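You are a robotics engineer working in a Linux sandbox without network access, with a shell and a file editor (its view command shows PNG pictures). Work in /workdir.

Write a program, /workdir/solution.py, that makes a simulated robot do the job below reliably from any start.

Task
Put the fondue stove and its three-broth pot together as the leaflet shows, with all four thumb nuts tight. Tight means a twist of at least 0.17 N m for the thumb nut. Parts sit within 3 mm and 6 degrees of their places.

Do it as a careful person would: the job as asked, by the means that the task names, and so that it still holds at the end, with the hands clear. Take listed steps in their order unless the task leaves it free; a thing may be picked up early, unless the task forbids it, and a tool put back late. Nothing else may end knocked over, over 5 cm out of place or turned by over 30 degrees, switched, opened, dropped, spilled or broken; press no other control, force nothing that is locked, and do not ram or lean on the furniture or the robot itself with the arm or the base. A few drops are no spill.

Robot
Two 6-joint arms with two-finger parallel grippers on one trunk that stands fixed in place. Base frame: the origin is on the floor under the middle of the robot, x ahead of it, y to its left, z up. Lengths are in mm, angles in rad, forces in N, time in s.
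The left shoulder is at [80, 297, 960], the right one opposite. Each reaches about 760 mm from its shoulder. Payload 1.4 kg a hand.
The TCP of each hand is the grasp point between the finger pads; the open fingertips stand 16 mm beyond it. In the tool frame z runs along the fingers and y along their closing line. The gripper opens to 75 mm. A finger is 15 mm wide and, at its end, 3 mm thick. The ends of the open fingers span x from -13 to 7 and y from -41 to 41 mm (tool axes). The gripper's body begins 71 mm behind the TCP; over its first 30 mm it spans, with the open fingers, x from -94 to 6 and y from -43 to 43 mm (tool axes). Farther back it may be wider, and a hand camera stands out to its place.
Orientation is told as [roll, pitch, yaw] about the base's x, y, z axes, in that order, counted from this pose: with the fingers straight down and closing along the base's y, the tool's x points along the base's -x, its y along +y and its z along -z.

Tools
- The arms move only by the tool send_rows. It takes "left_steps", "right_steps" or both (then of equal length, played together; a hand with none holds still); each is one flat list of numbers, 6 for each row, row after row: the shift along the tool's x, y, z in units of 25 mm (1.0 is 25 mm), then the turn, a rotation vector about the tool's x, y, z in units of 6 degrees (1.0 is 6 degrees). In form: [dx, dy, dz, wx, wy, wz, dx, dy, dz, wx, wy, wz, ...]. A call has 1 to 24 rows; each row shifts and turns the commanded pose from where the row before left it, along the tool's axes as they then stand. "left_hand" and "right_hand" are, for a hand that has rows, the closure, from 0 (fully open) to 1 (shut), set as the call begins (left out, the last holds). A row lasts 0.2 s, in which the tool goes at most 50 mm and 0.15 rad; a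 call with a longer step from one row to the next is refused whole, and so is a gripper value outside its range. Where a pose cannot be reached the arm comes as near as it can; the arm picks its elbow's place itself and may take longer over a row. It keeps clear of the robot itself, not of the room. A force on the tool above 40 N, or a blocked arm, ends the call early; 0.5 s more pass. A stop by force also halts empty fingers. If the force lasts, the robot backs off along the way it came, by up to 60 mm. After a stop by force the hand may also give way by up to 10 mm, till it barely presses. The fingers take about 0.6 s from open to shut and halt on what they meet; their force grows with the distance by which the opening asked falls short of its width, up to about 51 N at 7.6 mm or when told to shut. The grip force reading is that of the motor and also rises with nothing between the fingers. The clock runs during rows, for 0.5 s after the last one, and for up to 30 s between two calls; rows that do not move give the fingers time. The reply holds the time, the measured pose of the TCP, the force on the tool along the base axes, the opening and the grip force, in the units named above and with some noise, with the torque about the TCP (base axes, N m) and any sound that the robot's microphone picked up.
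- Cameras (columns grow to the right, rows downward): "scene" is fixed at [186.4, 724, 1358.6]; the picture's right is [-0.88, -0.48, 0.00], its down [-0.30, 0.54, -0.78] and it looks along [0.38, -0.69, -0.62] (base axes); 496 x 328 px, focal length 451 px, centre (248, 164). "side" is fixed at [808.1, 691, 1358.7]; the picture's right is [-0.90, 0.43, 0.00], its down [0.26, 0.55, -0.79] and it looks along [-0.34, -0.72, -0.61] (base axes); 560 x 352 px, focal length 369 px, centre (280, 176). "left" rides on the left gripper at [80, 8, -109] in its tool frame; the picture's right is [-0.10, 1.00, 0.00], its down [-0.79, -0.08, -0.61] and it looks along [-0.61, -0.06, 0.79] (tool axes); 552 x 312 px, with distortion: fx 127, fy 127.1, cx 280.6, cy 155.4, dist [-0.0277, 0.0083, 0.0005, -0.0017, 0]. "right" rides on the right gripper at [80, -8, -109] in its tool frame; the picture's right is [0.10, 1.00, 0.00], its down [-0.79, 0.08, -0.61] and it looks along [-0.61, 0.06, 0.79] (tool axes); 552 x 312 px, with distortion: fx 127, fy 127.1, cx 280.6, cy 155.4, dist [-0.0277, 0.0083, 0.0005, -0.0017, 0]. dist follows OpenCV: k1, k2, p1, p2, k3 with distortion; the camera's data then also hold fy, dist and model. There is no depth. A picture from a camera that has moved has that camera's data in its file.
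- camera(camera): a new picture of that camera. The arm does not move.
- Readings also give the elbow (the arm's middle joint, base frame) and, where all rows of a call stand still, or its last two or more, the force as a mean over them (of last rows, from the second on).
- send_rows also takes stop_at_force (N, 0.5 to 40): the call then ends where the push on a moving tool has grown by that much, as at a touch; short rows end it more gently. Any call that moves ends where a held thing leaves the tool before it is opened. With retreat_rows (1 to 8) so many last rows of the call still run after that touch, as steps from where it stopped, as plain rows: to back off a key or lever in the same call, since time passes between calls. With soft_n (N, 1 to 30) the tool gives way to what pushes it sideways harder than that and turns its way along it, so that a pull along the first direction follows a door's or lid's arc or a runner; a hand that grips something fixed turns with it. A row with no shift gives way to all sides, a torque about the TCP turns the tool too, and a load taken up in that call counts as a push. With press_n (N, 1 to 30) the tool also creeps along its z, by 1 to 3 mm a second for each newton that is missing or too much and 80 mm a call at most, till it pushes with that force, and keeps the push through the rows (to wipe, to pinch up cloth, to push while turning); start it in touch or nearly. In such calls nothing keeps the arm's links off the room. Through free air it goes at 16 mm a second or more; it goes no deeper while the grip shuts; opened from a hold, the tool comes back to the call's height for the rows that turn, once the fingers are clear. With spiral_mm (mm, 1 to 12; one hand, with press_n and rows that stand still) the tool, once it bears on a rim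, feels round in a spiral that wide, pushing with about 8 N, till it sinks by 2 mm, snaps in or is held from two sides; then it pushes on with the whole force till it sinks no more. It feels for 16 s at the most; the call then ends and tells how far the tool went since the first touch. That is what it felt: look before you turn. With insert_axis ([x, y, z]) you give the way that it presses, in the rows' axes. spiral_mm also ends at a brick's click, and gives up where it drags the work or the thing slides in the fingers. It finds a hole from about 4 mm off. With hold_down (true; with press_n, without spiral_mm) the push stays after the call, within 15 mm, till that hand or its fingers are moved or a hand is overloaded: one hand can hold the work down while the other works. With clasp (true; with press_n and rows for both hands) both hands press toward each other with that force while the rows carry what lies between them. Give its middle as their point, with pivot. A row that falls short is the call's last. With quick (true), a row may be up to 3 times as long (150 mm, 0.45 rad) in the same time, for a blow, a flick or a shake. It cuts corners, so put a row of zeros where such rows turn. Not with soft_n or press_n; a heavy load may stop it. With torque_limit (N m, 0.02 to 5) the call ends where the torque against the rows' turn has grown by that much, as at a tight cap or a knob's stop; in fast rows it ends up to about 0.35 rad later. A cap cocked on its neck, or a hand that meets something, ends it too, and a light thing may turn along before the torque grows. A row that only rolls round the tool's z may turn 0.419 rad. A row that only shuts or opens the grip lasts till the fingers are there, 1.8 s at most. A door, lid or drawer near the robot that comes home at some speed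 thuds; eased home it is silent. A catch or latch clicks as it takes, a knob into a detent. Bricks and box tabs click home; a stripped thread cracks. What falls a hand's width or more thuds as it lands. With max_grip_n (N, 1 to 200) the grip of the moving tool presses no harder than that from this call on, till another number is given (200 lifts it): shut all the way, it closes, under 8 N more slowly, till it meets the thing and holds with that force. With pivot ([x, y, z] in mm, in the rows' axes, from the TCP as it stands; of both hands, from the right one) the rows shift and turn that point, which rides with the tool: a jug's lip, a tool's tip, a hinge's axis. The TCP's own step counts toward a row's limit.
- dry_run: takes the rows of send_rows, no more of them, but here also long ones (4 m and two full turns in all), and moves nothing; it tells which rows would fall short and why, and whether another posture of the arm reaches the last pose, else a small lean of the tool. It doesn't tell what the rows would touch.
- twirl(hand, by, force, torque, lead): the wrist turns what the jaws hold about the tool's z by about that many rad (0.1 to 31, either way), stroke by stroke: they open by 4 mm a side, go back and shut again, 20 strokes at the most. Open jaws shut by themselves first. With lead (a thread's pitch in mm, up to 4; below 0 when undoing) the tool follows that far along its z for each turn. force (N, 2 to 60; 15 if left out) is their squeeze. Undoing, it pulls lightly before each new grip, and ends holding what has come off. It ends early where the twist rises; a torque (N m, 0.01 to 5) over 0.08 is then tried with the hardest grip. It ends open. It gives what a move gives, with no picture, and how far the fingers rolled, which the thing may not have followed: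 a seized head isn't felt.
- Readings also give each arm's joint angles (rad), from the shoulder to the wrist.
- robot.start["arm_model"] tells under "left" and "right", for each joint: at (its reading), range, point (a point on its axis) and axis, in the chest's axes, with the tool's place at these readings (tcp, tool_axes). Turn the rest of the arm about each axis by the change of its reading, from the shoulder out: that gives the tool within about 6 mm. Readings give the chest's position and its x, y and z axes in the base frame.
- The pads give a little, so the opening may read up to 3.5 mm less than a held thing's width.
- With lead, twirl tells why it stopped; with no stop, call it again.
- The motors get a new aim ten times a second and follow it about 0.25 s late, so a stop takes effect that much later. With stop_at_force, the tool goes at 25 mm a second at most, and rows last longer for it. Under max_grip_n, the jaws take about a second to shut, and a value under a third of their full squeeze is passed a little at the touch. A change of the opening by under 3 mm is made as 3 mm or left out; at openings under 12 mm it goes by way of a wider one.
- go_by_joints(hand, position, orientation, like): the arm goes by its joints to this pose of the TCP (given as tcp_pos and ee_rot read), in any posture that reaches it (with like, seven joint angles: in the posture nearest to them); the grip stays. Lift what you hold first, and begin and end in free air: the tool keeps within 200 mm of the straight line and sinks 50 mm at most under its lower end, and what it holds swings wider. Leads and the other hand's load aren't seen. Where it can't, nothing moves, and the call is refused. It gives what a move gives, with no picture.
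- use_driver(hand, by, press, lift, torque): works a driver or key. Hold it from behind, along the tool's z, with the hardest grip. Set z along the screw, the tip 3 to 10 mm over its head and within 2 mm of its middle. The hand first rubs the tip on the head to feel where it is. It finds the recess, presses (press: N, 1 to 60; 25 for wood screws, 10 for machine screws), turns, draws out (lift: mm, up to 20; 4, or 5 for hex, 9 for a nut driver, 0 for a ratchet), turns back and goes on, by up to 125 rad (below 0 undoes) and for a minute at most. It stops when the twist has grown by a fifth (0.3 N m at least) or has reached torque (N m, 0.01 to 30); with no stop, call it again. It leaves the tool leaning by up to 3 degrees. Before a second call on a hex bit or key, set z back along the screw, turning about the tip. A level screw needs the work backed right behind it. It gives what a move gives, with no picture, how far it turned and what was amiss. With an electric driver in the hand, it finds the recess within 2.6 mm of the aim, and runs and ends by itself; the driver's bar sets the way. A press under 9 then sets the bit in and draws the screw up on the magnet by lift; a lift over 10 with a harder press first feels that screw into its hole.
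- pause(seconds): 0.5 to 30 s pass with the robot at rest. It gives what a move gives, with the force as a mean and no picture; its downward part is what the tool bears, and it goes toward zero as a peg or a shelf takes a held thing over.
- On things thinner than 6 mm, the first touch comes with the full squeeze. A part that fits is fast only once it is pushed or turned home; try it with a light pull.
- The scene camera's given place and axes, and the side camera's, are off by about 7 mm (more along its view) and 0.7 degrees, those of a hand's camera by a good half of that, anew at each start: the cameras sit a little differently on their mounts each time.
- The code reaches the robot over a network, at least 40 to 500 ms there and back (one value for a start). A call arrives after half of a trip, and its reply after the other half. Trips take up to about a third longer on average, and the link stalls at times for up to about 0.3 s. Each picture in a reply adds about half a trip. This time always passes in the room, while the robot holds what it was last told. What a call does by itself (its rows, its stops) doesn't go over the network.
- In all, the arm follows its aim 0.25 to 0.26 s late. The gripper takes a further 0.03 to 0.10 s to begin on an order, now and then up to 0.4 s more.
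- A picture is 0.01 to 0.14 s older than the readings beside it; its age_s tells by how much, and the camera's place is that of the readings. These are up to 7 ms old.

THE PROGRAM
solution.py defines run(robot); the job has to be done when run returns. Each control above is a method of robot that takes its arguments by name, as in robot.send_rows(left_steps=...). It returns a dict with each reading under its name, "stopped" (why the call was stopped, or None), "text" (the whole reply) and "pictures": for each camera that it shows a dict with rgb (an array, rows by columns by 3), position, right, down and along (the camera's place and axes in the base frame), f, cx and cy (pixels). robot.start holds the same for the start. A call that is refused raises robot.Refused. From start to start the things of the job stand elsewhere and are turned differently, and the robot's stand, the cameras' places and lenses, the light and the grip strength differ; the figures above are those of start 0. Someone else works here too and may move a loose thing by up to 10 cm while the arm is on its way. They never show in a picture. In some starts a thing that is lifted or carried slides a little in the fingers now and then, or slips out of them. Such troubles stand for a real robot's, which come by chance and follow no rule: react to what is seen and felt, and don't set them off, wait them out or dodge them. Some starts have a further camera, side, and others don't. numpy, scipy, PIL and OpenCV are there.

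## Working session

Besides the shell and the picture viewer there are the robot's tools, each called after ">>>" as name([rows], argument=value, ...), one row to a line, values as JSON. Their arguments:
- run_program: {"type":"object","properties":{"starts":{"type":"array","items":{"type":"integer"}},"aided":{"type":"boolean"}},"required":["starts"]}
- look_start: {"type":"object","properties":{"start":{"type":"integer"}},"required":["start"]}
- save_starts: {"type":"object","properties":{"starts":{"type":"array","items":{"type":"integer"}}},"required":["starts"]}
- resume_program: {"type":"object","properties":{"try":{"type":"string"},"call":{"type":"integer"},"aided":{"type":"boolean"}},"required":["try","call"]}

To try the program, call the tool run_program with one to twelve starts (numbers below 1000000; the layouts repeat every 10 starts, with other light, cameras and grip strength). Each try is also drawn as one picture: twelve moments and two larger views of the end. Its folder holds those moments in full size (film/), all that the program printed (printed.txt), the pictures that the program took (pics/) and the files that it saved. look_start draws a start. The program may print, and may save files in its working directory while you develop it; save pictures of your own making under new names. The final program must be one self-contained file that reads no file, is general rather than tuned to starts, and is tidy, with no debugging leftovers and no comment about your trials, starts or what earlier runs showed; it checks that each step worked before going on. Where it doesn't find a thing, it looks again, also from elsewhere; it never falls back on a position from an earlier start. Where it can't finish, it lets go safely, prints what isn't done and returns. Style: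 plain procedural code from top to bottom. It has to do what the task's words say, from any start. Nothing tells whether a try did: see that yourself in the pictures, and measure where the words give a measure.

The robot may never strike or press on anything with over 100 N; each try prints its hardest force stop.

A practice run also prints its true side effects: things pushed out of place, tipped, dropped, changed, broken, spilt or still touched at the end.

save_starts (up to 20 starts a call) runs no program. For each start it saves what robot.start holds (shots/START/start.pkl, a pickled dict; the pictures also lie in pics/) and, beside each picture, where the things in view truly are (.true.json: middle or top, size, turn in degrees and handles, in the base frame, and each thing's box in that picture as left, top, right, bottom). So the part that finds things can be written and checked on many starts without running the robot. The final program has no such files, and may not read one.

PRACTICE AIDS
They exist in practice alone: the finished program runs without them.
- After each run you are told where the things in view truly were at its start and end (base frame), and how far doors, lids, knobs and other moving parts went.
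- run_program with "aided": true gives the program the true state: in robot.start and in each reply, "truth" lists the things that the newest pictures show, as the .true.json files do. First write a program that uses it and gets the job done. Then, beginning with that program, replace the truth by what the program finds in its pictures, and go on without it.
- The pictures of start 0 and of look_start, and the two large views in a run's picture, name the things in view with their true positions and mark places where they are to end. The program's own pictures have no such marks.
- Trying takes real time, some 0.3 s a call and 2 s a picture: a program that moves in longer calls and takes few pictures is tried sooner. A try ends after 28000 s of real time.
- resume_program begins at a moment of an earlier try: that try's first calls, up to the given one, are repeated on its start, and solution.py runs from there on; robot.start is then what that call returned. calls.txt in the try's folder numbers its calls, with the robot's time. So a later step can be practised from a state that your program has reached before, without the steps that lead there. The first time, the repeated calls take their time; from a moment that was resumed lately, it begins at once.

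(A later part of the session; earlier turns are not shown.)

```bash
cd /workdir; cat src/i_work.py
```

```text
# ---------------------------------------------------------------- handling parts


def state(part):
    return f"{part['kind']} {part['support']:.2f}/{part['shown']:.0f}"


def approach(part, arm, grip, opening):
    """Brings the open fingers round a part, guided by the hand's camera."""
    facts, name = GRIPS[part["kind"]], arm["name"]
    WORLD["tried"].append(pose_of(part) @ grip)
    travel(arm, shifted(pose_of(part) @ grip, UP * 45), opening)
    for height in (min(facts["top"] - facts["low"] + 4, 30), 0):
        before = pose_of(part)
        unsettle(part, doubts(4, 0, 0, 4) if height else doubts(1, 0, 0, 1))
        view = look(name, WIDE)
        regain(part, view, doubts(5, 0, 0, 5))
        note(" hover", state(part), gap(pose_of(part), before)[[0, 1, 5]] * [1, 1, 1 / DEG])
        check(part["kind"] != "nut" or not turns_out_otherwise(part, view), "a nut doesn't rest the way it seemed to")
        if absent(part):
            rise(arm, 30)
            look_for(part, arm, view)
            check(False, f"the {part['kind']} was not where it had been")
        check(part["kind"] != "tin" or not lying(part) or not shows_other_end(part, view), "the tin lies the other way round")
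        check(norm(gap(pose_of(part), before) * LEVER) < 40, f"the {part['kind']} has moved")
        goal = shifted(pose_of(part) @ grip, UP * height)
        check(solve(arm, goal, arm["angles"])[1] < 1, f"the {part['kind']} is out of reach")
        glide({name: [goal]}, pace=10)
        settle(arm, goal, 2 if height else 1.5, 3)
        check(norm(gap(tool(arm), goal)[:3]) < 6, f"the fingers don't get round the {part['kind']}")
    note(" at", err(inv(grip) @ inv(pose_of(part)) @ tool(arm)))


def grasp(part, arm, grip, opening):
    width = GRIPS[part["kind"]]["width"]
    approach(part, arm, grip, opening)
    set_jaws(arm, 0)
    arm["held"] = arm["width"]
    note(" width", arm["width"], WORLD["reply"][arm["name"] + "_grasp_force"])
    check(max(width - 5, 0.4) < arm["width"] < width + 4, f"the grip on the {part['kind']} is not right")


def look_at_load(arm, slide, droop=0.2):
    """Looks how the held part sits; it may have slid down between the pads, swung in them or drooped to one side.

    Only a part that reaches far out of the pads swings much, and only one that is held by its wall droops much."""
    part, pose = arm["load"], tool(arm)
    pivot, fair = upright(*pose[:3, 3], bearing(pose[:3, 1]) - 90 * DEG), max(0.35, 0.72 * part["support"])
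    swing = 1.3 * DEG * min(1, (norm(part["offset"][:3, 3]) / 55) ** 2)
    doubt = np.array([0.3, 0.1, 1, droop * DEG, swing, 0.3 * DEG])
    unsettle(part, slide * doubt, pivot)
    view = look(arm["name"], WIDE if slide > 1 else (4, 3, 2, 2))
    regain(part, view, doubts(3, 4, 6, 4) if "wall" in GRIPS[part["kind"]] else 4.5 * doubt, pivot, fair)
    return view


def check_hold(part):
    check(part["support"] > 0.22 or part["shown"] < 12, f"the {part['kind']} has slid far in the fingers")


def sunk(part):
    """How far a part on the stove has to rise to be free of its seat."""
    seat = SEATS[part["kind"]]
    near = norm(middle_of(part)[:2] - middle_of(PARTS[0])[:2]) < 110
    return near * max(0, TABLE + seat["height"] + seat["entry"] - pose_of(part)[2, 3])


def pick(plan):
    """Takes hold of a part as planned and lifts it."""
    part, arm, grip, slant = plan["part"], plan["arm"], plan["grip"], plan.get("slant", 0)
    if "end" in plan:
        reset(part, pose_of(part) @ plan["end"], doubts(4, 0.1, 0.1, 4))
    grasp(part, arm, inv(pose_of(part)) @ swung(part, grip, slant) @ grip, GRIPS[part["kind"]]["opening"] + 40 * abs(slant))
    pose = swung(part, grip, slant)
    aside = (inv(tool(arm)) @ pose @ grip)[1, 3]
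    part["offset"] = inv(pose_of(part["carrier"])) @ shifted(pose, -aside * tool(arm)[:3, 1])
    unsettle(part, doubts(1 + 5 * abs(slant), 0.2, 0.5, 1 + 3 * lying(part)))
    tips = "wall" in GRIPS[part["kind"]] or on_stove(part)
    view = look(arm["name"], WIDE if lying(part) else (5, 4, 3, 2, 2))
    regain(part, view, doubts(2, tips, 4 * tips, 6), frame(tool(arm)[:3, 3]))
    if not on_stove(part):
        part["came_from"] = pose_of(part)
    hand_over(part, arm)
    arm["load"], part["seat"] = part, None
    note(" shut", state(part), err(part["offset"] @ grip))
    arm["sag_variance"] += (0.3 * DEG) ** 2
    rise(arm, 35 + sunk(part))
    look_at_load(arm, 1.5, 1.5 if "wall" in GRIPS[part["kind"]] else 0.3)
    note(" lifted", state(part), err(part["offset"] @ grip), arm["width"], WORLD["reply"][arm["name"] + "_ft_force"])
    check_hold(part)


def held_at(part, pose, height=0.0):
    """The TCP's pose with the held part so far above a pose."""
    return shifted(pose, UP * height) @ inv(part["offset"])


def sink(arm, place, depth, play):
    """Lowers the held part's foot onto a place in small steps, and on till it is stopped or has gone so deep.

    Below the place it is steered only where it is off by more than the play."""
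    foot, owed = pose_of(arm["load"])[:3, 3], 0
    for _ in range(24):
        aside, height = (place - foot)[:2], foot[2] - place[2]
        if owed > 3.2 + np.clip(height - 2, 0, 2.3) or height < -depth:
            break
        if height > 0:
            due = creep(arm, foot, np.r_[0.7 * aside, -np.clip(height + 1.8 - 4 * max(0, norm(aside) - 0.5), 0, 1.8)])
        else:
            due = creep(arm, foot, np.r_[0.7 * unit(aside) * np.clip(norm(aside) - play, 0, 1.5), -1.8])
        above, foot = foot, pose_of(arm["load"])[:3, 3]
        owed = 0.75 * owed + (foot - above - due)[2]


def ease(arm):
    """Takes the push off the fingers."""
    glide({arm["name"]: [shifted(tool(arm), UP * 0.3)]}, free=False)


def let_go(arm, opening):
    """Opens the fingers and lifts them away."""
    if arm["load"]:
        hand_over(arm["load"], None)
    arm["load"] = None
    set_jaws(arm, opening)
    arm["sag_variance"] += (0.3 * DEG) ** 2
    rise(arm, 42)


def set_down(arm, spot):
    """Stands or lays the held part at a spot on the table."""
    part = arm["load"]
    travel(arm, held_at(part, spot, 30))
    look_at_load(arm, 1.5)
    glide({arm["name"]: [held_at(part, spot, 5)]}, pace=10)
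    settle(arm, held_at(part, spot, 5), 2.5, 2)
    sink(arm, spot[:3, 3] + 8 * UP, 9, 2 if part["kind"] == "nut" else 5)
    ease(arm)
    let_go(arm, GRIPS[part["kind"]]["opening"])
    reset(part, shifted(spot, (pose_of(part) - spot)[:3, 3] * [1, 1, 0]), doubts(3, 0.1, 0.1, 3))
    view = look(arm["name"], WIDE)
    regain(part, view, doubts(5, 0, 0, 5))
    note(" parked", state(part), err(inv(spot) @ pose_of(part)))
    if absent(part):
        look_for(part, arm, view)


def shove(plan):
    """Pulls a part nearer, or pushes a nut over, with the shut fingertips."""
    part, arm = plan["part"], plan["arm"]
    approach(part, arm, plan["grip"], 3)
    glide({arm["name"]: [shifted(tool(arm), shift) for shift in plan["path"]]}, pace=5, free=False)
    glide({arm["name"]: [shifted(tool(arm), 40 * UP - 0.1 * plan["path"][-1])]}, pace=10, free=False)
    set_jaws(arm, 75)
    look_for(part, arm, look(arm["name"], WIDE))


def stretch_at(places):
    """How far the arms have to reach for the farthest rod, with the base at each of the places."""
    reaches = [norm(places[..., None, :2] + CORNERS - arm["points"][0, :2]) for arm in ARMS.values()]
    return 0.8 * np.min(reaches, 0).max(-1) + 0.2 * np.mean(reaches, (0, -1))


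def draw_base():
    """Pulls the base a little nearer by its front rods, if its back rods are hard to reach and the way is free."""
    base, loaded = PARTS[0], list(filter(on_stove, PARTS))
    place, edge = pose_of(base)[:3, 3], apply(pose_of(base), SKINS["base"][SKINS["base"][:, 2] == 0])
    if stretch_at(place) < 635 or WORLD["draws"] > 2:
        return
    shifts = lattice((-42, -30), (0, 30), 3)
    shifts = shifts[norm(shifts) < 43] + (WORLD["first_place"] - place) * [1, 1, 0]
    swept = edge + np.multiply.outer([0.3, 0.65, 1], shifts)[:, :, None]
    room = room_round(swept.reshape(-1, 3), *loaded).reshape(swept.shape[:3]).min((0, 2))
    gains = (stretch_at(place) - stretch_at(place + shifts)) * (room > 7)
    goal, grips = upright(*place + shifts[gains.argmax()]), {}
    for name, side in SIDES.items() if gains.max() > 15 else ():
        holds = shifted(HOLDS["base"], (-67, 67 * side, 0))
        cost = pick_costs(base, holds)[name] + pose_costs(ARMS[name], goal @ holds, 30, known_parts(*loaded), base, 45)
        cost[side * np.sin(COURSES) > -0.3] = np.inf
        if np.isfinite(cost.min()):
            grips[name] = best_of(holds, cost)
    if len(grips) < 2:
        return
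    note("draw base", f"{stretch_at(place):.0f}", err(pose_of(base)), shifts[gains.argmax()])
    WORLD["draws"] += 1
    for name, grip in grips.items():
        grasp(base, ARMS[name], grip, GRIPS["base"]["opening"])
    start = pose_of(base)
    before = {name: tool(arm) for name, arm in ARMS.items()}
    glide({name: [goal @ inv(start) @ pose] for name, pose in before.items()}, pace=4, free=False)
    moved = np.mean([gap(tool(arm), before[name])[:3] for name, arm in ARMS.items()], 0)
    base["offset"] = shifted(start, moved * [1, 1, 0])
    unsettle(base, doubts(4, 0, 0, 2))
    for arm in ARMS.values():
        ease(arm)
        let_go(arm, GRIPS["base"]["opening"])
        regain(base, look(arm["name"], WIDE), doubts(5, 0, 0, 3))
        rise(arm, 45)
    note(" drawn", state(base), moved, err(pose_of(base)))


# ---------------------------------------------------------------- putting the stove together

# Where a part is tried in turn, in mm along and across the camera's line of sight.
AIMS = [(0, 0), (2, 0), (-2, 0), (0, 1.5), (0, -1.5), (4, 0), (-4, 0)]


def look_at_stove(arm, doubt):
    """Looks where the base has slid to, and how the held part sits."""
    base, before = PARTS[0], pose_of(PARTS[0])
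    unsettle(base, doubts(doubt, 0, 0, doubt / 2.5))
    view = look_at_load(arm, min(doubt / 2, 1.5)) if arm["load"] else look(arm["name"], WIDE)
    regain(base, view, doubts(5, 0, 0, 3))
    if base["shown"] > 30 and absent(base):
        find_near(base, [view])
        check(base["found"] and norm(gap(pose_of(base), before) * LEVER) < 30, "the base has moved")
    return view


def is_in(part, seat, slack):
    """Whether the foot of a part is all round inside the mouth of its seat, and within so many mm of its axis."""
    off, entry = gap(pose_of(part), place_of(seat)), seat["entry"]
    depth = entry - seat["bevel"] - off[2] - min(entry / 12, 1) * seat["rim"] * norm(off[3:5])
    return norm(off[:2]) < slack and depth > min(3.5, 0.55 * (entry - seat["drop"]))


def astray(part, seat):
    """Whether a part lies too far off or too much aslant for a small spiral to find its seat."""
    off = gap(pose_of(part), place_of(seat))
    return norm(off[:2]) > 5.5 or norm(off[3:5]) > 6 * DEG


def take_as_in(part, seat, doubt):
    """Takes in that the foot of a part lies on the axis of its seat."""
    believe(part, place_of(seat), doubts(doubt, 1e3, 1e3, 1e3), named(seat["on"])[0])


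def where(part, seat):
    return state(part), gap(pose_of(part), shifted(place_of(seat), UP * seat["entry"])) / [1, 1, 1, DEG, DEG, DEG]


def feed_in(arm, seat, aim):
    """Lowers the held part into the mouth of its seat, feeling round where it meets the rim. Tells whether it went in."""
    part, entry = arm["load"], seat["entry"]
    settle(arm, held_at(part, place_of(seat), entry + 10), 1.3, 3)
    look_at_stove(arm, 1)
    settle(arm, held_at(part, place_of(seat), entry + 9), 1.6, 2)
    sight = bearing(pose_of(part)[:3, 3] - pose_of(CAMERAS[arm["name"]])[:3, 3])
    mouth = place_of(seat)[:3, 3] + rot(UP * sight) @ np.r_[np.multiply(aim, 1 + seat["bevel"] / 3), entry + 1]
    note("  above", *where(part, seat))
    sink(arm, mouth, 1 + min(entry - seat["drop"], 8) + 1.5 * seat["bevel"], seat["play"] + seat["bevel"])
    note("  sunk", *where(part, seat))
    look_at_stove(arm, 1 + seat["bevel"] / 2)
    note(" probe", *where(part, seat))
    if is_in(part, seat, 5.5) or astray(part, seat) or seat["bevel"]:
        return is_in(part, seat, 5.5)
    feel_round(arm)
    note("  felt", *where(part, seat))
    unsettle(PARTS[0], doubts(4, 0, 0, 2))
    if is_in(part, seat, 13):
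        take_as_in(part, seat, seat["play"] + 0.5)
    look_at_stove(arm, 2.5)
    note(" spiral", *where(part, seat), state(PARTS[0]), err(pose_of(PARTS[0]))[[0, 1, 5]])
    return is_in(part, seat, 9)


def lower(arm, seat):
    """Lets the held part down in its seat to just above its place, or till it binds. Tells whether it stayed in the seat."""
    part, rest = arm["load"], seat["drop"]
    for stride in (15 if seat["bevel"] else 35, 45, 45, 45):
        height = gap(pose_of(part), place_of(seat))[2]
        if height < rest + 2:
            break
        take_as_in(part, seat, seat["play"] + 0.5)
        goal = held_at(part, place_of(seat), max(rest, height - stride))
        glide({arm["name"]: [goal]}, pace=7, free=False)
        if gap(tool(arm), goal)[2] > 18 and not seat["bevel"]:
            break
        if height > 15:
            look_at_stove(arm, 1.5)
        note("  lower", *where(part, seat), WORLD["reply"][arm["name"] + "_ft_force"])
        if seat["bevel"] and (absent(part) or astray(part, seat)):
            return False
    return True


def centre(arm, seat, held):
    """Draws a part that the fingers hold in its seat onto the stove's axis; held is its pose in the tool's frame."""
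    goal, foot = apply(pose_of(PARTS[0]), seat["offset"][:3, 3]), (tool(arm) @ held)[:3, 3]
    goal[2] = np.clip(goal[2] + seat["drop"], foot[2] - 1.5, foot[2] + 0.3)
    inward = (goal - foot)[:2] @ (foot - arm["points"][0])[:2] < 0
    track = [foot - goal]
    for _ in range(6):
        if norm((goal - foot)[:2]) < 0.5 or foot[2] - goal[2] > 0.4 * seat["entry"]:
            break
        creep(arm, foot, np.clip(0.8 * (goal - foot), -2, 2), inward)
        foot = (tool(arm) @ held)[:3, 3]
        track.append(foot - goal)
    note("  centred", seat["kind"], inward, *track)


def insert(arm, seat):
    """Gets the held part into its seat; where it catches, it is lifted and tried close by. Tells whether it is well in."""
    part = arm["load"]
    for aim in AIMS:
        if feed_in(arm, seat, aim) and lower(arm, seat):
            return gap(pose_of(part), place_of(seat))[2] < max(seat["drop"] + 5, seat["entry"] - 10)
        glide({arm["name"]: [shifted(tool(arm), UP * (10 + sunk(part)))]}, pace=5, free=False)
        look_at_stove(arm, 3)
    check(False, f"the {part['kind']} doesn't go into its seat")


def sits(part, seat):
    """Whether a part showed in its seat in the last picture."""
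    off = gap(pose_of(part), place_of(seat))
    turn = abs(off[5]) if KINDS[part["kind"]]["period"] else 0
    return (part["shown"] > 4 and part["support"] > 0.35 and norm(off[:2]) < 5 and turn < 4 * DEG
            and abs(off[2]) < 2.8 and norm(off[3:5]) < min(5 * DEG, 2.4 / seat["rim"]))


def confirm(arm, part, seat, down):
    """Makes sure, if need be from three sides, that a part which was let go sits in its seat."""
    for side in (0, 1, -1):
        unsettle(part, doubts(1, 1.5, 1.5, 2))
        if side:
            go_aside(arm, middle_of(part), side)
        view = look_at_stove(arm, 1.5 + abs(side))
        regain(part, view, doubts(4, 4 if down else 10, 4, 4))
        note(" left", state(part), gap(pose_of(part), place_of(seat)) / [1, 1, 1, DEG, DEG, DEG], state(PARTS[0]), err(pose_of(PARTS[0]))[[0, 1, 5]])
        if sits(part, seat):
            believe(part, place_of(seat), doubts(seat["play"], 0.3, 0.2, 1e3), named(seat["on"])[0])
            part["seat"] = seat
            return
    part["seat"] = None
    if not shows(part, view):
        look_for(part, arm, view)
    check(False, f"the {part['kind']} doesn't sit in its place")


def put(arm, seat):
    """Carries the held part to its seat, lets it down and makes sure that it sits there."""
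    part, base = arm["load"], PARTS[0]
    travel(arm, held_at(part, place_of(seat), seat["entry"] + 18))
    look_at_stove(arm, 3)
    note(" over", state(part), state(base), err(inv(place_of(seat)) @ pose_of(part)))
    check_hold(part)
    down = insert(arm, seat)
    if down and KINDS[part["kind"]]["count"] == 1:
        unsettle(part, doubts(seat.get("blur", 0.8), 0, 0, 0))
        take_as_in(part, seat, 0.8 * seat["play"])
        ease(arm)
        centre(arm, seat, part["offset"])
    else:
        ease(arm)
    let_go(arm, GRIPS[part["kind"]]["opening"])
    hand_over(part, base)
    part["turned"] = 0
    if down:
        unsettle(part, doubts(3, 9, 3, 0))
        believe(part, place_of(seat), doubts(1, 0.1, 0.1, 1e3), base)
    confirm(arm, part, seat, down)


def gauge(parts):
    """Looks at parts on the stove from four sides. Tells how far the farthest lies off its axis."""
    for part in parts:
        unsettle(part, doubts(2, 0, 0, 0))
    for arm in sorted(ARMS.values(), key=lambda arm: norm(tool(arm)[:3, 3] - middle_of(parts[0]))):
        for side in (1, -1):
            go_aside(arm, middle_of(parts[0]), side)
            look_at_stove(arm, 1)
            note("  gauge", *[f"{state(part)} {part['offset'][:2, 3]}" for part in parts])
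    return max(norm(part["offset"][:2, 3]) for part in parts)


def true_up(seat):
    """The play in the seats of a stack adds up: shifts the stack by one of its parts till it is near the stove's axis."""
    parts = named(*seat["stack"])
    part, kind = parts[0], seat["stack"][0]
    while gauge(parts) > seat["limit"] and seat["shifts"] < 3:
        seat["shifts"] += 1
        name, cost = min(pick_costs(part, HOLDS[kind]).items(), key=lambda pair: pair[1].min())
        if not np.isfinite(cost.min()):
            break
        arm, grip, offset = ARMS[name], best_of(HOLDS[kind], cost), part["offset"]
        note("true up", kind, name, f"{cost.min():.1f}")
        grasp(part, arm, grip, GRIPS[kind]["opening"])
        held = inv(tool(arm)) @ pose_of(PARTS[0]) @ offset
        held[1, 3] -= (held @ grip)[1, 3]
        centre(arm, next(other for other in WORLD["seats"] if other["kind"] == kind), held)
        shift = (inv(pose_of(PARTS[0])) @ tool(arm) @ held - offset)[:3, 3] * [1, 1, 0]
        part["offset"] = offset
        for other in parts:
            other["offset"] = shifted(other["offset"], shift)
        let_go(arm, GRIPS[kind]["opening"])
        confirm(arm, filled_by(seat), seat, True)
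    twist = gap(pose_of(part), place_of(seat))[5] if KINDS[kind]["period"] else 0
    if abs(twist) > 4.3 * DEG:
        part["seat"] = None
        check(False, f"the {kind} is turned too far")
    for other in WORLD["seats"]:
        other["offset"] = other["offset"] @ upright(0, 0, 0, twist / 2 * (other["on"] == kind))


def look_at_nut(arm, nut):
    """Looks how far down its rod a nut is, and seeks it if it isn't there."""
    unsettle(nut, doubts(0, 0.5, 0, 0))
    view = look_at_stove(arm, 2)
    note("  seen", f"{nut['turned']:.1f}", state(nut), err(nut["offset"])[:3], state(PARTS[0]), err(pose_of(PARTS[0]))[[0, 1, 5]])
    if absent(nut) and nut["turned"] < 2:
        rise(arm, 40)
        regain(nut, look_at_stove(arm, 3), doubts(1, 2, 1, 0))
        if absent(nut):
            nut["seat"] = None
            look_for(nut, arm, view)
        check(False, "a nut doesn't show on its rod")


def arc(nut, grip, start, end, step):
    """The TCP's poses as it goes clockwise round a nut, from the angle start to end, sinking a little."""
    angles = np.linspace(start, end, int(abs(end - start) / step) + 2)[1:]
    return [turning_pose(nut) @ upright(0, 0, 0.5 - 0.5 * angle, -angle) @ grip for angle in angles]


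def tighten(nut):
    """Runs a nut down its thread, stroke by stroke, till its twist stops slow strokes again and again."""
    plan = best_strokes(nut)
    check(np.isfinite(plan["cost"]), "no hand can turn a nut")
    arm, grip, name = plan["arm"], plan["grip"], plan["arm"]["name"]
    note("tighten", name, f"span {plan['span'] / DEG:.0f} tilt {180 - lean_of(grip) / DEG:.0f} cost {plan['cost']:.1f}")
    WORLD["tried"].append(turning_pose(nut) @ grip)
    travel(arm, shifted(turning_pose(nut) @ grip, UP * 33), 38)
    unseen, angle, stops = np.inf, 0, 0
    while stops < (3 if nut["turned"] > 5.5 else 6):
        if nut["turned"] > 10:
            nut["seat"] = None
            check(False, "a nut doesn't get tight")
        if unseen > 100 * DEG or stops:
            look_at_nut(arm, nut)
            unseen = 0
        way_back = arc(nut, grip, angle, 0, 7.5 * DEG)
        glide({name: way_back}, pace=40 if angle else 10)
        settle(arm, way_back[-1], 2, 3)
        check(norm(gap(tool(arm), way_back[-1])[:3]) < 5, "the fingers don't get round a nut")
        set_jaws(arm, 20 if nut["turned"] < 5.5 else 0)
        check(21 < arm["width"] < 29, "the fingers miss a nut")
        before, step = tool(arm), 1.5 if stops else 4 if nut["turned"] > 5.5 else 7
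        twist = TWIST if nut["turned"] < 7.5 else SLIPPING_TWIST
        stopped = glide({name: arc(nut, grip, 0, plan["span"], step * DEG)}, pace=40, free=False, torque_limit=twist)
        angle = -gap(tool(arm), before)[5]
        note("  stroke", f"{angle / DEG:.0f}", arm["width"], WORLD["reply"][name + "_grasp_force"], WORLD["reply"][name + "_moment"][2], WORLD["reply"][name + "_ft_force"])
        stops = (stops + 1 if angle < 25 * DEG else 1) if stopped else 0
        unseen += angle
        nut["turned"] += angle / (2 * np.pi)
        nut["offset"][2, 3] = max(nut["offset"][2, 3] - angle / (2 * np.pi), NUT_DOWN)
        set_jaws(arm, 38)
    rise(arm, 40)
    look_at_nut(arm, nut)
    note(" tight", f"{nut['turned']:.2f}", state(nut), err(nut["offset"])[:3])
    check(nut["offset"][2, 3] < NUT_DOWN + 2.5, "a nut is stuck on its thread")


def at_hand(seat):
    """The parts that could still go into a seat."""
    return [part for part in named(seat["kind"]) if part["found"] and not part["seat"]]


def advance(seat):
    """Does the next thing toward filling a seat: fits a part, or first makes that possible."""
    parts = at_hand(seat)
    parts = [part for part in parts if on_stove(part)] or [part for part in parts if not lying(part)] or parts
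    check(parts, f"no {seat['kind']} is to be seen")
    plan = best_move(parts, seat)
    if plan["cost"] > 14:
        plan = cheapest([plan, best_clearing(parts, seat, 29 if np.isfinite(plan["cost"]) else 75)])
    check(np.isfinite(plan["cost"]), f"no grip takes the {seat['kind']} to its place")
    note(plan["move"], plan["part"]["kind"], plan["goal"][:3, 3] if "goal" in plan else plan["path"][-1], plan["arm"]["name"], f"cost {plan['cost']:.1f} tilt {180 - lean_of(plan['grip']) / DEG:.0f}", f"slant {plan['slant'] / DEG:.0f}" if "slant" in plan else "")
    if plan["move"] == "shove":
        shove(plan)
    elif plan["move"] == "park":
        pick(plan)
        set_down(plan["arm"], plan["goal"])
    else:
        seat["offset"] = inv(pose_of(PARTS[0])) @ frame(apply(pose_of(PARTS[0]), seat["offset"][:3, 3]), plan["goal"][:3, :3])
        pick(plan)
        put(plan["arm"], seat)


def free_hands():
    """Puts down what is still held, looks for what has slipped out, and takes the fingers away from the parts."""
    for arm in ARMS.values():
        part = arm["load"]
        if holding(arm):
            rise(arm, 45 + sunk(part))
            set_down(arm, best_parking(arm))
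        elif part:
            hand_over(part, None)
            arm["load"], part["found"] = None, False
            rise(arm, 40)
            set_jaws(arm, 75)
            look_for(part, arm, look(arm["name"], WIDE))
        elif arm["opening"] < 75 and tool(arm)[2, 3] < TABLE + 240:
            ease(arm)
            let_go(arm, max(arm["opening"], min(arm["width"] + 16, 75)))


def filled_by(seat):
    return next((part for part in PARTS if part["seat"] is seat and part["found"]), None)


def fill(seat):
    """Gets a seat filled, and a nut tight, in spite of mishaps. Tells whether that worked."""
    calm, vain_searches = True, 0
    for _ in range(14):
        try:
            if not calm:
                free_hands()
            review()
            search()
            calm, vain_searches = True, vain_searches + bool(missing(seat["kind"]))
            if vain_searches > 4 and not at_hand(seat) and not filled_by(seat):
                break
            if not any(leg["seat"] for leg in named("leg")):
                draw_base()
            if not filled_by(seat):
                advance(seat)
            if filled_by(seat):
                if seat["kind"] == "nut":
                    tighten(filled_by(seat))
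                if "stack" in seat:
                    true_up(seat)
                WORLD["tried"].clear()
                return True
        except Exception as trouble:
            print(f"Trouble with the {seat['kind']}: {trouble}")
            note("TROUBLE", trouble, "" if isinstance(trouble, RuntimeError) else _tb.format_exc()[-600:])
            calm = False
    return False


def list_seats():
    return [{"bevel": 0, "drop": 0.08 * facts["entry"], **facts, "kind": kind, "done": False, "shifts": 0, "offset": upright(*spot, facts["height"], facts.get("yaw", 0))}
            for kind, facts in SEATS.items() for spot in (CORNERS if KINDS[kind]["count"] > 1 else [(0, 0)])]


def assemble():
    for seat in WORLD["seats"]:
        seat["done"] = seat["done"] or fill(seat)
        if not seat["done"]:
            break
```

```bash
cd /workdir; export OMP_NUM_THREADS=1 OPENBLAS_NUM_THREADS=1; cat t79.py; python t79.py 030_start112; cat t46.py; python t46.py 030_start112 ring 1400 1620 | tail -30; grep -n "" runs/030_start112/printed.txt | tail -90 | cut -c1-220
```

```text
exec(open('dev.py').read())
for pat in sys.argv[1:]:
  d=glob.glob(f'runs/{pat}*')[0];S=pickle.load(open(d+'/seen.pkl','rb'));L=pickle.load(open(d+'/log.pkl','rb'))
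  notes=[l.split() for l in open(d+'/notes.txt')]
  a=[int(w[0]) for w in notes if w[1:3]==['fit','pot']][-1];b=[int(w[0]) for w in notes if w[1:3]==['gauge','pot']][-1];out=[]
  for n in range(a,b+1):
    t=[t for t in L[n][2].get('truth') or [] if 'pot' in t['name']]
    tag=[w[1] for w in notes if w[0]==str(n) and w[1]!='regain']
    if n in S and t:
        T={k:P for k,P,*_ in S[n]['things']};out.append(f"{tag[0] if tag else n} {t[0]['yaw']%180:.0f}/{yaw_of(T['pot'])/DEG%180:.1f}")
  print(pat,'; '.join(out))
030_start112 seen 97/99.0; hover 97/96.7; hover 97/95.8; shut 83/93.5; lifted 85/93.3; over 93/101.1; above 93/100.3; probe 93/100.0; spiral 91/97.5; left 90/95.3; left 90/99.0; gauge 90/98.7; gauge 90/98.0; gauge 90/98.2; gauge 90/97.9
# t46.py run kind : truth of a kind whenever it changes
import pickle,glob,sys,numpy as np
L=pickle.load(open(glob.glob(f'runs/{sys.argv[1]}*')[0]+'/log.pkl','rb'));last=None
a,b=(int(x) for x in sys.argv[3:5])
for n,(name,k,r) in enumerate(L):
    for t in r.get('truth') or []:
        if sys.argv[2] in t['name'] and a<=n<=b:
            v=np.r_[t['centre'],t.get('tilt') or 0,t.get('yaw') or 0]
            if last is None or abs(v-last).max()>.9: print(n,name,v.round(1));last=v
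1400 send_rows [611.   1. 843.   0. -80.]
1421 send_rows [611.   1. 843.   0. -81.]
1:Trouble with the ring: a part slipped out of the left hand
2:Trouble with the nut: the nut doesn't sit in its place
3:Trouble with the nut: the fingers don't get round a nut
4:The stove is put together.
5:DEV calls 1617 pics 293 real 8662 cpu 292
```

```bash
cd /workdir; cat src/b2_kinds.py; cat z_run.py; cat devlog.py
```

```text
# foot: radius on the table; period: degrees after which it looks the same (0: round);
# sure, likely: the scores that count as a find in one picture and in several.
KINDS = {
    "base": dict(count=1, foot=87, period=90, sure=0.42, likely=0.3),
    "pot": dict(count=1, foot=63, period=180, sure=0.27, likely=0.22),
    "ring": dict(count=1, foot=75, period=90, sure=0.45, likely=0.35),
    "tin": dict(count=1, foot=25, period=0, sure=0.4, likely=0.3),
    "cover": dict(count=1, foot=29, period=0, sure=0.4, likely=0.3),
    "cup": dict(count=1, foot=29, period=0, sure=0.46, likely=0.33),
    "snuffer": dict(count=1, foot=25, period=0, sure=0.5, likely=0.3),
    "dish": dict(count=1, foot=45, period=0, sure=0.4, likely=0.24),
    "guard": dict(count=1, foot=72, period=0, sure=0.4, likely=0.22),
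    "leg": dict(count=4, foot=11, period=0, sure=0.4, likely=0.27),
    "nut": dict(count=4, foot=12, period=0, sure=0.4, likely=0.3),
    "divider": dict(count=1, foot=20, period=120, sure=0.4, likely=0.28),
}
ROOM = (230, -640), (870, 540)

# width: what lies between the pads; opening: on the way there; low, top: the heights between which the pads hold;
# wall: for a part that is held by its wall, that wall's radius.
GRIPS = {
    "base": dict(width=6, opening=30, low=42, top=70),
    "dish": dict(width=3, opening=17, low=8, top=20, wall=45.5),
    "cup": dict(width=58, opening=75, low=11, top=28),
    "tin": dict(width=50, opening=67, low=27, top=38),
    "cover": dict(width=58, opening=75, low=3, top=19),
    "snuffer": dict(width=15, opening=33, low=10, top=22),
    "leg": dict(width=22, opening=42, low=45, top=80),
    "ring": dict(width=18.5, opening=36, low=1.5, top=10, wall=66),
    "nut": dict(width=25, opening=42, low=1.5, top=13),
    "pot": dict(width=4, opening=22, low=58, top=90, wall=68.5),
    "divider": dict(width=17, opening=35, low=74, top=96),
    "guard": dict(width=4, opening=20, low=15, top=23, wall=45),
}

# The leaflet's steps in order. height: of the part's place above the table; entry: how far above that place it first
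# meets its seat; rim: the radius at which it does; play: the room that the seat leaves; yaw: its turn on the base;
# bevel: the height of a bevel at its foot that leads it in; drop: how far above its place it is let go;
# blur: how poorly it shows in the fingers; stack: the parts that then have to lie within limit of the stove's axis.
SEATS = {
    "dish": dict(on="base", height=12, entry=6, rim=47, play=1.5),
    "cup": dict(on="dish", height=16, entry=6.5, rim=29, play=1.5),
    "tin": dict(on="cup", height=20, entry=24, rim=25, play=1),
    "cover": dict(on="tin", height=44, entry=14, rim=26, play=1),
    "snuffer": dict(on="cover", height=59, entry=4, rim=12, play=1.2, blur=2,
                    stack=("cover", "tin", "snuffer"), limit=2.1),
    "leg": dict(on="base", height=18, entry=101, rim=4, play=1.2),
    "ring": dict(on="base", height=98, entry=21, rim=80, play=0.8),
    "nut": dict(on="base", height=114, entry=5, rim=3, play=0.2),
    "pot": dict(on="ring", height=100, entry=8, rim=55, play=1.8, yaw=90 * DEG, stack=("pot",), limit=1.3),
    "divider": dict(on="pot", height=112, entry=79, rim=50, play=1.2, bevel=4.5, drop=4.5),
    "guard": dict(on="pot", height=183, entry=8, rim=60, play=1.5, drop=3, blur=2, stack=("guard",), limit=2.3),
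}
NUT_DOWN = 108.0  # the height of a nut that bears on the ring
TWIST = 0.33  # N m; well above what counts as tight, as the joints' friction shows in the reading
SLIPPING_TWIST = 0.24  # N m; asked for once the pads must be slipping round a nut


def begin(robot):
    connect(robot)
    start_tracking(robot.start)
    WORLD.update(seats=list_seats(), tried=[], draws=0)
    survey()
    WORLD["first_place"] = pose_of(PARTS[0])[:3, 3]


def withdraw():
    """Leaves the hands empty and clear of the table."""
    for _ in range(3):
        try:
            if not all(seat["done"] for seat in WORLD["seats"]):
                free_hands()
            for arm in ARMS.values():
                send_home(arm)
            return
        except Exception as trouble:
            print(f"Trouble in withdrawing: {trouble}")


def run(robot):
    try:
        begin(robot)
        assemble()
    except Exception as trouble:
        print(f"Trouble in looking about: {trouble}")
    withdraw()
    undone = [seat["kind"] for seat in WORLD["seats"] if not seat["done"]]
    print("Not done: " + ", ".join(undone) if undone else "The stove is put together.")

# ---- development wrapper (not in the final program)
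import pickle as _pickle, time as _time, traceback as _tb
np.set_printoptions(precision=1, suppress=True, linewidth=170)
_LOG = []; _NOTES = []; _SEEN = {}
def err(P): return np.r_[P[:3, 3], rotvec(P) / DEG]
def note(*a): _NOTES.append(f'{len(_LOG) - 1} ' + ' '.join(' '.join(str(x).split()).replace('[ ', '[').replace(' ]', ']') if isinstance(x, np.ndarray) else str(x) for x in a))
def _strip(r):
    r = dict(r); r['pictures'] = {c: {k: v for k, v in p.items() if k != 'rgb'} for c, p in r.get('pictures', {}).items()}
    return r
class _Spy:
    def __init__(s, robot): s.r = robot; s.start = robot.start; s.Refused = robot.Refused; _LOG.append(('start', {}, _strip(robot.start)))
    def __getattr__(s, n):
        def f(**k):
            r = getattr(s.r, n)(**k); _LOG.append((n, k, _strip(r)))
            if r.get('stopped'): note('STOP', r['stopped'])
            if 'out of reach' in r.get('text', ''): note('REACH', r['text'].split('out of reach')[1][35:140])
            return r
        return f
_digest = digest
def digest(view, *a):
    _digest(view, *a); arm = view['camera']['carrier']
    _SEEN[len(_LOG) - 1] = dict(pose=view['pose'], tool=tool(arm) if arm else None, things=[(t['kind'], t['pose'], t.get('support'), t.get('shown'), t['offset'][1, 3]) for t in scene_for(view)])
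def truth_near(word, place):
    T = next((r["truth"] for n, k, r in _LOG[::-1] if r.get("truth")), [])
    T = sorted((norm(np.array(t["centre"]) - place), np.round(t["centre"]).tolist(), round(t.get("tilt", 0))) for t in T if word in t["name"])
    return T[0][1:] if T else None
_find_near = find_near
def find_near(part, views):
    slim = [{k: v for k, v in view.items() if k not in ('likeness', 'free', 'rgb', 'tones')} for view in views]
    _pickle.dump(({k: v for k, v in WORLD.items() if k not in ('robot', 'reply')}, ARMS, CAMERAS, PARTS, part, slim), open(f'fn_{len(_LOG) - 1 + _BASE}.pkl', 'wb'))
    _find_near(part, views)
    note("   TRUE", truth_near(part["kind"], middle_of(part)), "believed", middle_of(part).round(), f"{lean_of(pose_of(part)) / DEG:.0f} {part['found']} {part['support']:.2f}")
_take_view = take_view
def take_view(name):
    view = _take_view(name); view['n'] = len(_LOG) - 1
    return view
_fill = fill
def fill(seat):
    if _LOG[-1][0] != 'start': _pickle.dump(({k: v for k, v in WORLD.items() if k not in ('robot', 'reply')}, ARMS, CAMERAS, PARTS), open(f'state_{len(_LOG) - 1 + _BASE}.pkl', 'wb'))
    return _fill(seat)
_BASE = 0; _STATE = None
#STATE
if _STATE:
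    import base64 as _b64, zlib as _z
    def begin(robot):
        w, a, c, p = _pickle.loads(_z.decompress(_b64.b64decode(_STATE)))
        WORLD.update(w, robot=robot); ARMS.update(a); CAMERAS.update(c); PARTS[:] = p
        for part in PARTS: part['shape'] = SHAPES[part['kind']]
        for seat in WORLD['seats']:
            if not seat['done']: seat.update(SEATS[seat['kind']]); seat['offset'][2, 3] = seat['height']
_run = run
def run(robot):
    t0 = _time.time(); c0 = _time.process_time()
    try: _run(_Spy(robot))
    except BaseException: print(_tb.format_exc()[-900:])
    finally:
        _pickle.dump(_LOG, open('log.pkl', 'wb')); _pickle.dump(_SEEN, open('seen.pkl', 'wb')); open('notes.txt', 'w').write('\n'.join(_NOTES) + '\n')
        print('DEV calls', len(_LOG), 'pics', sum(n == 'camera' for n, k, r in _LOG), 'real', round(_time.time() - t0), 'cpu', round(_time.process_time() - c0))
```

```bash
cd /workdir; cat src/e_track.py; cat src/b1_shapes.py
```

```text
# ---------------------------------------------------------------- where things are
# One Kalman filter holds the arms' errors, the cameras' mounts and the parts. Each camera and part
# has an offset from its carrier: the room (None), an arm or the stove's base.

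PLAY = np.array([1.5, 1.5, 1.5, 0.3 * DEG, 0.3 * DEG, 0.3 * DEG])
CAMERA_PLACE = np.array([80.1, 7.9, -109.3])  # of the left hand's camera, in the tool's frame
CAMERAS = {}
PARTS = []


def doubts(across, height, lean, yaw):
    return np.array([across, across, height, lean * DEG, lean * DEG, yaw * DEG])


def enlist(item, doubt):
    size = len(WORLD["cov"])
    item["slot"] = np.arange(size, size + len(doubt))
    WORLD["cov"] = np.pad(WORLD["cov"], (0, len(doubt)))
    WORLD["items"].append(item)
    loosen(item, doubt)
    return item


def loosen(item, doubt):
    WORLD["cov"][item["slot"], item["slot"]] += np.square(doubt)


def unsettle(part, doubt, about=None):
    """Adds to the doubt of a part's pose; it is told in the axes of about, or in upright ones at the part's middle."""
    about = frame(middle_of(part)) if about is None else about
    spread = inv(adjoint(pose_of(part))) @ adjoint(about) * doubt
    WORLD["cov"][np.ix_(part["slot"], part["slot"])] += spread @ spread.T


def reset(part, pose, doubt):
    """Forgets what was known of a part; it now rests in the room at about this pose."""
    part.update(carrier=None, offset=pose, found=True, missed=0)
    WORLD["cov"][part["slot"]] = WORLD["cov"][:, part["slot"]] = 0
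    unsettle(part, doubt)


def pose_of(item):
    if item is None:
        return np.eye(4)
    return tool(item) if "joints" in item else pose_of(item["carrier"]) @ item["offset"]


def middle_of(part):
    return apply(pose_of(part), part["shape"][0]["middle"])


def motion_of(item):
    """How the item moves with each of the filter's unknowns."""
    if item is None:
        return np.zeros((6, len(WORLD["cov"])))
    motion = motion_of(item.get("carrier"))
    if "joints" in item:
        _, points, axes = forward(item, item["angles"] + item["errors"])
        motion[:, item["slot"][:6]] = np.hstack([np.cross(points, axes), axes]).T
    if "slot" in item:
        motion[:, item["slot"][-6:]] += adjoint(pose_of(item))
    return motion


def correct(step):
    for item in WORLD["items"]:
        own = step[item["slot"]]
        key = "play" if "joints" in item else "offset"
        item[key] = item[key] @ frame(own[-6:-3], rot(own[-3:]))
        if "joints" in item:
            item["errors"] = item["errors"] + own[:6]


def age_play(arm, least=0.01):
    """What the pictures told of an arm's play holds only near where they were taken."""
    pose = forward(arm, arm["angles"])[0]
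    kept = (1 - least) * np.exp(-(norm(gap(pose, arm["seen_at"]) * LEVER) / 300) ** 2)
    arm["seen_at"] = pose
    arm["play"] = frame(kept * arm["play"][:3, 3], rot(kept * rotvec(arm["play"])))
    WORLD["cov"][arm["slot"][6:]] *= kept
    WORLD["cov"][:, arm["slot"][6:]] *= kept
    loosen(arm, np.r_[np.zeros(6), PLAY * np.sqrt(1 - kept ** 2)])


def hand_over(item, carrier):
    """From now on the item moves with this carrier."""
    pose = pose_of(item)
    change = np.eye(len(WORLD["cov"]))
    change[item["slot"]] += inv(adjoint(pose)) @ (motion_of(item["carrier"]) - motion_of(carrier))
    WORLD["cov"] = change @ WORLD["cov"] @ change.T
    item.update(carrier=carrier, offset=inv(pose_of(carrier)) @ pose)


def believe(item, pose, doubt, seen_from=None):
    """Takes in that the item is at a pose, or appears there to a camera, within a doubt in its own axes."""
    now = pose_of(item)
    step = inv(now) @ pose
    slopes = inv(adjoint(now)) @ (motion_of(item) - motion_of(seen_from))
    gain = WORLD["cov"] @ slopes.T @ inv(slopes @ WORLD["cov"] @ slopes.T + np.diag(np.square(doubt)))
    WORLD["cov"] -= gain @ slopes @ WORLD["cov"]
    correct(gain @ np.r_[step[:3, 3], rotvec(step)])


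def start_tracking(start):
    WORLD.update(cov=np.zeros((0, 0)), items=[])
    CAMERAS.clear()
    PARTS.clear()
    for arm in ARMS.values():
        arm["seen_at"] = tool(arm)
        enlist(arm, np.r_[np.full(6, 1.6 * DEG), PLAY])
    for name, arm in ARMS.items():
        pose = make_view(start["pictures"][name])["pose"]
        mount = frame(CAMERA_PLACE * [1, SIDES[name], 1], (inv(tool(arm)) @ pose)[:3, :3])
        camera = {"carrier": arm, "offset": mount, "mount": mount, "bias": gap(pose, tool(arm) @ mount)[:3]}
        CAMERAS[name] = enlist(camera, doubts(2.7, 5.5, 0.25, 0.25))


def fingers_of(arm):
    offsets = {side: frame((0, side * arm["width"] / 2, 0)) for side in (-1, 1)}
    return [{"kind": "finger", "carrier": arm, "shape": FINGERS[side], "offset": offset, "pose": tool(arm) @ offset}
            for side, offset in offsets.items()]


def blinds_of(arm, own):
    """Rough shapes of an arm that hide what lies behind them."""
    blinds = [{"shape": HAND, "pose": tool(arm)}]
    if own:
        return blinds
    blinds += [{"shape": FINGER_BLINDS[side], "pose": finger["pose"]} for side, finger in zip((-1, 1), fingers_of(arm))]
    joints = forward(arm, arm["angles"] + arm["errors"])[1]
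    for start, end in zip(joints[:-1], joints[1:]):
        axis = unit(end - start)
        side = unit(np.cross(axis, [0.3, 0.9, 0.1]))
        link = lathe([(0, -45), (52, -45), (52, norm(end - start) + 45), (0, norm(end - start) + 45)], ["blind"] * 3)
        blinds.append({"shape": [link], "pose": frame(start, np.column_stack([side, np.cross(axis, side), axis]))})
    return blinds


def take_view(name):
    """Takes a picture with a hand's camera. Its place, less a steady bias, is a fresh reading of the arm."""
    camera, arm = CAMERAS[name], ARMS[name]
    view = make_view(WORLD["robot"].camera(camera=name)["pictures"][name])
    hand = view["pose"] @ inv(camera["mount"])
    camera["bias"] += 0.12 * (gap(hand, forward(arm, arm["angles"])[0])[:3] - camera["bias"])
    view["angles"] = arm["angles"] = inverse(arm, shifted(hand, -camera["bias"]), arm["angles"])[0]
    age_play(arm)
    view.update(camera=camera, pose=pose_of(camera), fingers=fingers_of(arm),
                blinds=[blind for other in ARMS.values() for blind in blinds_of(other, other is arm)])
    return view


def move_view(view, pose):
    """Gives a view a better camera pose; what hides things from it goes along."""
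    for blind in view["blinds"]:
        blind["pose"] = pose @ inv(view["pose"]) @ blind["pose"]
    for finger in view["fingers"]:
        finger["pose"] = pose @ inv(view["camera"]["offset"]) @ finger["offset"]
    view["pose"] = pose


def scene_for(view):
    """The parts whose places are known, with their poses brought up to date, and the camera's own fingers."""
    parts = [part for part in PARTS if part["found"]]
    for part in parts:
        part["pose"] = pose_of(part)
    return parts + view["fingers"]


def evidence(edges, misses, weights):
    """The normal equations that a thing's edges give for its motion; a common shift or swelling counts little."""
    slopes = np.column_stack([edges["slope"], np.cross(edges["world"], edges["slope"]),
                              edges["normal"], edges["outward"], misses])
    sums = slopes.T @ (slopes * weights[:, None])
    bias = np.diag([0.12, 0.12, 0.25]) ** 2
    sums -= sums[:, 6:9] @ inv(sums[6:9, 6:9] + inv(bias)) @ sums[6:9]
    return sums[:6, :6], sums[:6, 9]


def digest(view, reaches=(5, 4, 3, 2, 2)):
    """Fits all that is known to the edges in a picture. Notes for each part how much of it showed as expected."""
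    size = len(WORLD["cov"])
    total = np.zeros(size)
    for reach in reaches:
        things = scene_for(view)
        edges = expected_edges(view, things, range(len(things)))
        misses, weights = match_edges(view, edges, reach)
        robust = weights / (1 + (misses / (0.25 * reach)) ** 2) / 0.8 ** 2
        matrix, vector, camera = np.zeros((size, size)), np.zeros(size), motion_of(view["camera"])
        for k, thing in enumerate(things):
            own = edges["thing"] == k
            worth = edges["worth"][own]
            thing["shown"] = worth.sum()
            thing["support"] = (worth * (weights[own] > 0.3 * worth) * (abs(misses[own]) < 1)).sum() / max(worth.sum(), 1e-9)
            if own.sum() > 5 and (reach > 2 or thing["support"] > 0.35):
                square, line = evidence({key: value[own] for key, value in edges.items()}, misses[own], robust[own])
                motion = motion_of(thing) - camera
                matrix += motion.T @ square @ motion
                vector += motion.T @ line
        cov = np.linalg.solve(np.eye(size) + WORLD["cov"] @ matrix, WORLD["cov"])
        step = cov @ (vector + matrix @ total) - total
        correct(step)
        total += step
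        move_view(view, pose_of(view["camera"]))
    WORLD["cov"] = (cov + cov.T) / 2


def mirrored(corners, side, look):
    return [block([(x, side * y, z) for x, y, z in corners], look)]


CORNERS = np.array([(67.0, 67.0), (67.0, -67.0), (-67.0, 67.0), (-67.0, -67.0)])
BLADE = [(x, y, z) for x, z in ((0, 0), (60.8, 0), (65.2, 4.4), (65.2, 64), (0, 64)) for y in (-1, 1)]
SHAPES = {
    "base": [slab((0, 0, 9), (87.5, 87.5, 9), "slate"), lathe([(48.5, 18.05), (0, 18.05)], ["mirror"])]
            + [lathe([(3, 18), (3, 119), (0, 119)], ["rod"] * 2, corner) for corner in CORNERS],
    "dish": [lathe([(0, 0), (47, 0), (47, 20), (44, 20), (44, 4), (34, 4), (34, 10.5), (30.7, 10), (30.7, 4), (0, 4)],
                   ["mirror", "mirror", "steel", "shade", "shade", "shade", "steel", "shade", "shade"])],
    "cup": [lathe([(0, 0), (29, 0), (29, 28), (26, 28), (26, 4), (0, 4)], ["black"] * 3 + ["pit"] * 2)],
    "tin": [lathe([(0, 0), (25, 0), (25, 37), (21.3, 38), (0, 38)], ["blue", "blue", "blue", "paste"])],
    "cover": [lathe([(26, 0), (29, 0), (29, 19), (13.3, 19), (13.3, 16), (26, 16), (26, 0)], ["brass"] * 6)],
    "snuffer": [lathe([(7.8, 8.7), (7.8, 22), (0, 22)], ["black"] * 2),
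                lathe([(0, 0), (12, 0), (12, 4), (25, 7), (25, 8.4), (0, 8.8)], ["dim"] * 3 + ["steel"] * 2)],
    "leg": [lathe([(4.4, 0), (10.3, 0), (10.8, 0.5), (10.8, 79.5), (10.3, 80), (4.4, 80), (4.4, 0)], ["wood"] * 5 + ["hole"])],
    "ring": [lathe([(57, 0), (76.3, 0), (76.3, 10), (57, 10), (57, 0)], ["black"] * 4)]
            + [lathe([(4, 0), (12.5, 0), (12.5, 10), (4, 10), (4, 0)], ["black"] * 4, corner) for corner in CORNERS]
            + [slab((*0.84 * corner, 5), (7, 7, 5), "black", bearing(corner)) for corner in CORNERS],
    "nut": [lathe([(3, 0), (11.3, 0), (12.5, 1.2), (12.5, 11.8), (11.3, 13), (3, 13), (3, 0)], ["brass"] * 5 + ["hole"])],
    "pot": [lathe([(0, 0), (55, 0), (55, 7), (66, 7), (70, 12), (70, 90), (67.5, 90), (67, 11), (0, 11)],
                  ["red"] * 6 + ["cream"] * 2)]
           + [slab((side * 84, 0, 69), (16, 15, 5), "black") for side in (-1, 1)],
    "divider": [lathe([(0, 67), (8.6, 67), (8.6, 96), (0, 96)], ["black"] * 3)]
               + [block(apply(upright(0, 0, 0, turn), BLADE), "mirror") for turn in np.radians([0, 120, 240])],
    "guard": [lathe([(63, 0), (66, 0), (66, 7.5), (72, 9), (47, 13), (47, 23), (43.5, 23), (43.5, 7.5), (63, 7.5), (63, 0)],
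                    ["rod"] * 3 + ["mirror"] * 4 + ["rod"] * 2)],
}
FINGER_TIP = [(7, 0, 16), (7, 2.3, 16), (-4, 0, 16), (-4, 2, 16), (-16, 0, 3.6), (-16, 2, 3.6)]
FINGER_WAIST = [(7, 0, -10.7), (7, 7.2, -10.7), (-25.3, 0, -10.7), (-25.3, 3, -10.7)]
FINGER_ROOT = [(7, 0, -48), (7, 22.7, -48), (-49, 0, -48), (-49, 10, -48)]
FINGER_MOUNT = [(x, y, z) for x in (9, -90) for y in (-2, 28) for z in (-46, -75)]
FINGER_HULL = FINGER_MOUNT + [(x, y, 22) for x in (12, -12) for y in (-5, 9)]
FINGERS = {side: mirrored(FINGER_TIP + FINGER_WAIST, side, "finger") + mirrored(FINGER_WAIST + FINGER_ROOT, side, "finger")
           + mirrored(FINGER_MOUNT, side, "blind") for side in (-1, 1)}
FINGER_BLINDS = {side: mirrored(FINGER_HULL, side, "blind") for side in (-1, 1)}
HAND = [slab((-43, 0, -80), (53, 50, 23), "blind"), slab((-43, 0, -150), (34, 34, 50), "blind")]
HAND_CAMERA = {side: [block(apply(frame((86.7, 8 * side, -117.7), rot((0, -0.66, 0))), slab((0, 0, 0), (15, 15, 15), "blind")["corners"]),
                            "blind"), slab((40, 5 * side, -118), (50, 12, 9), "blind")] for side in (-1, 1)}
```

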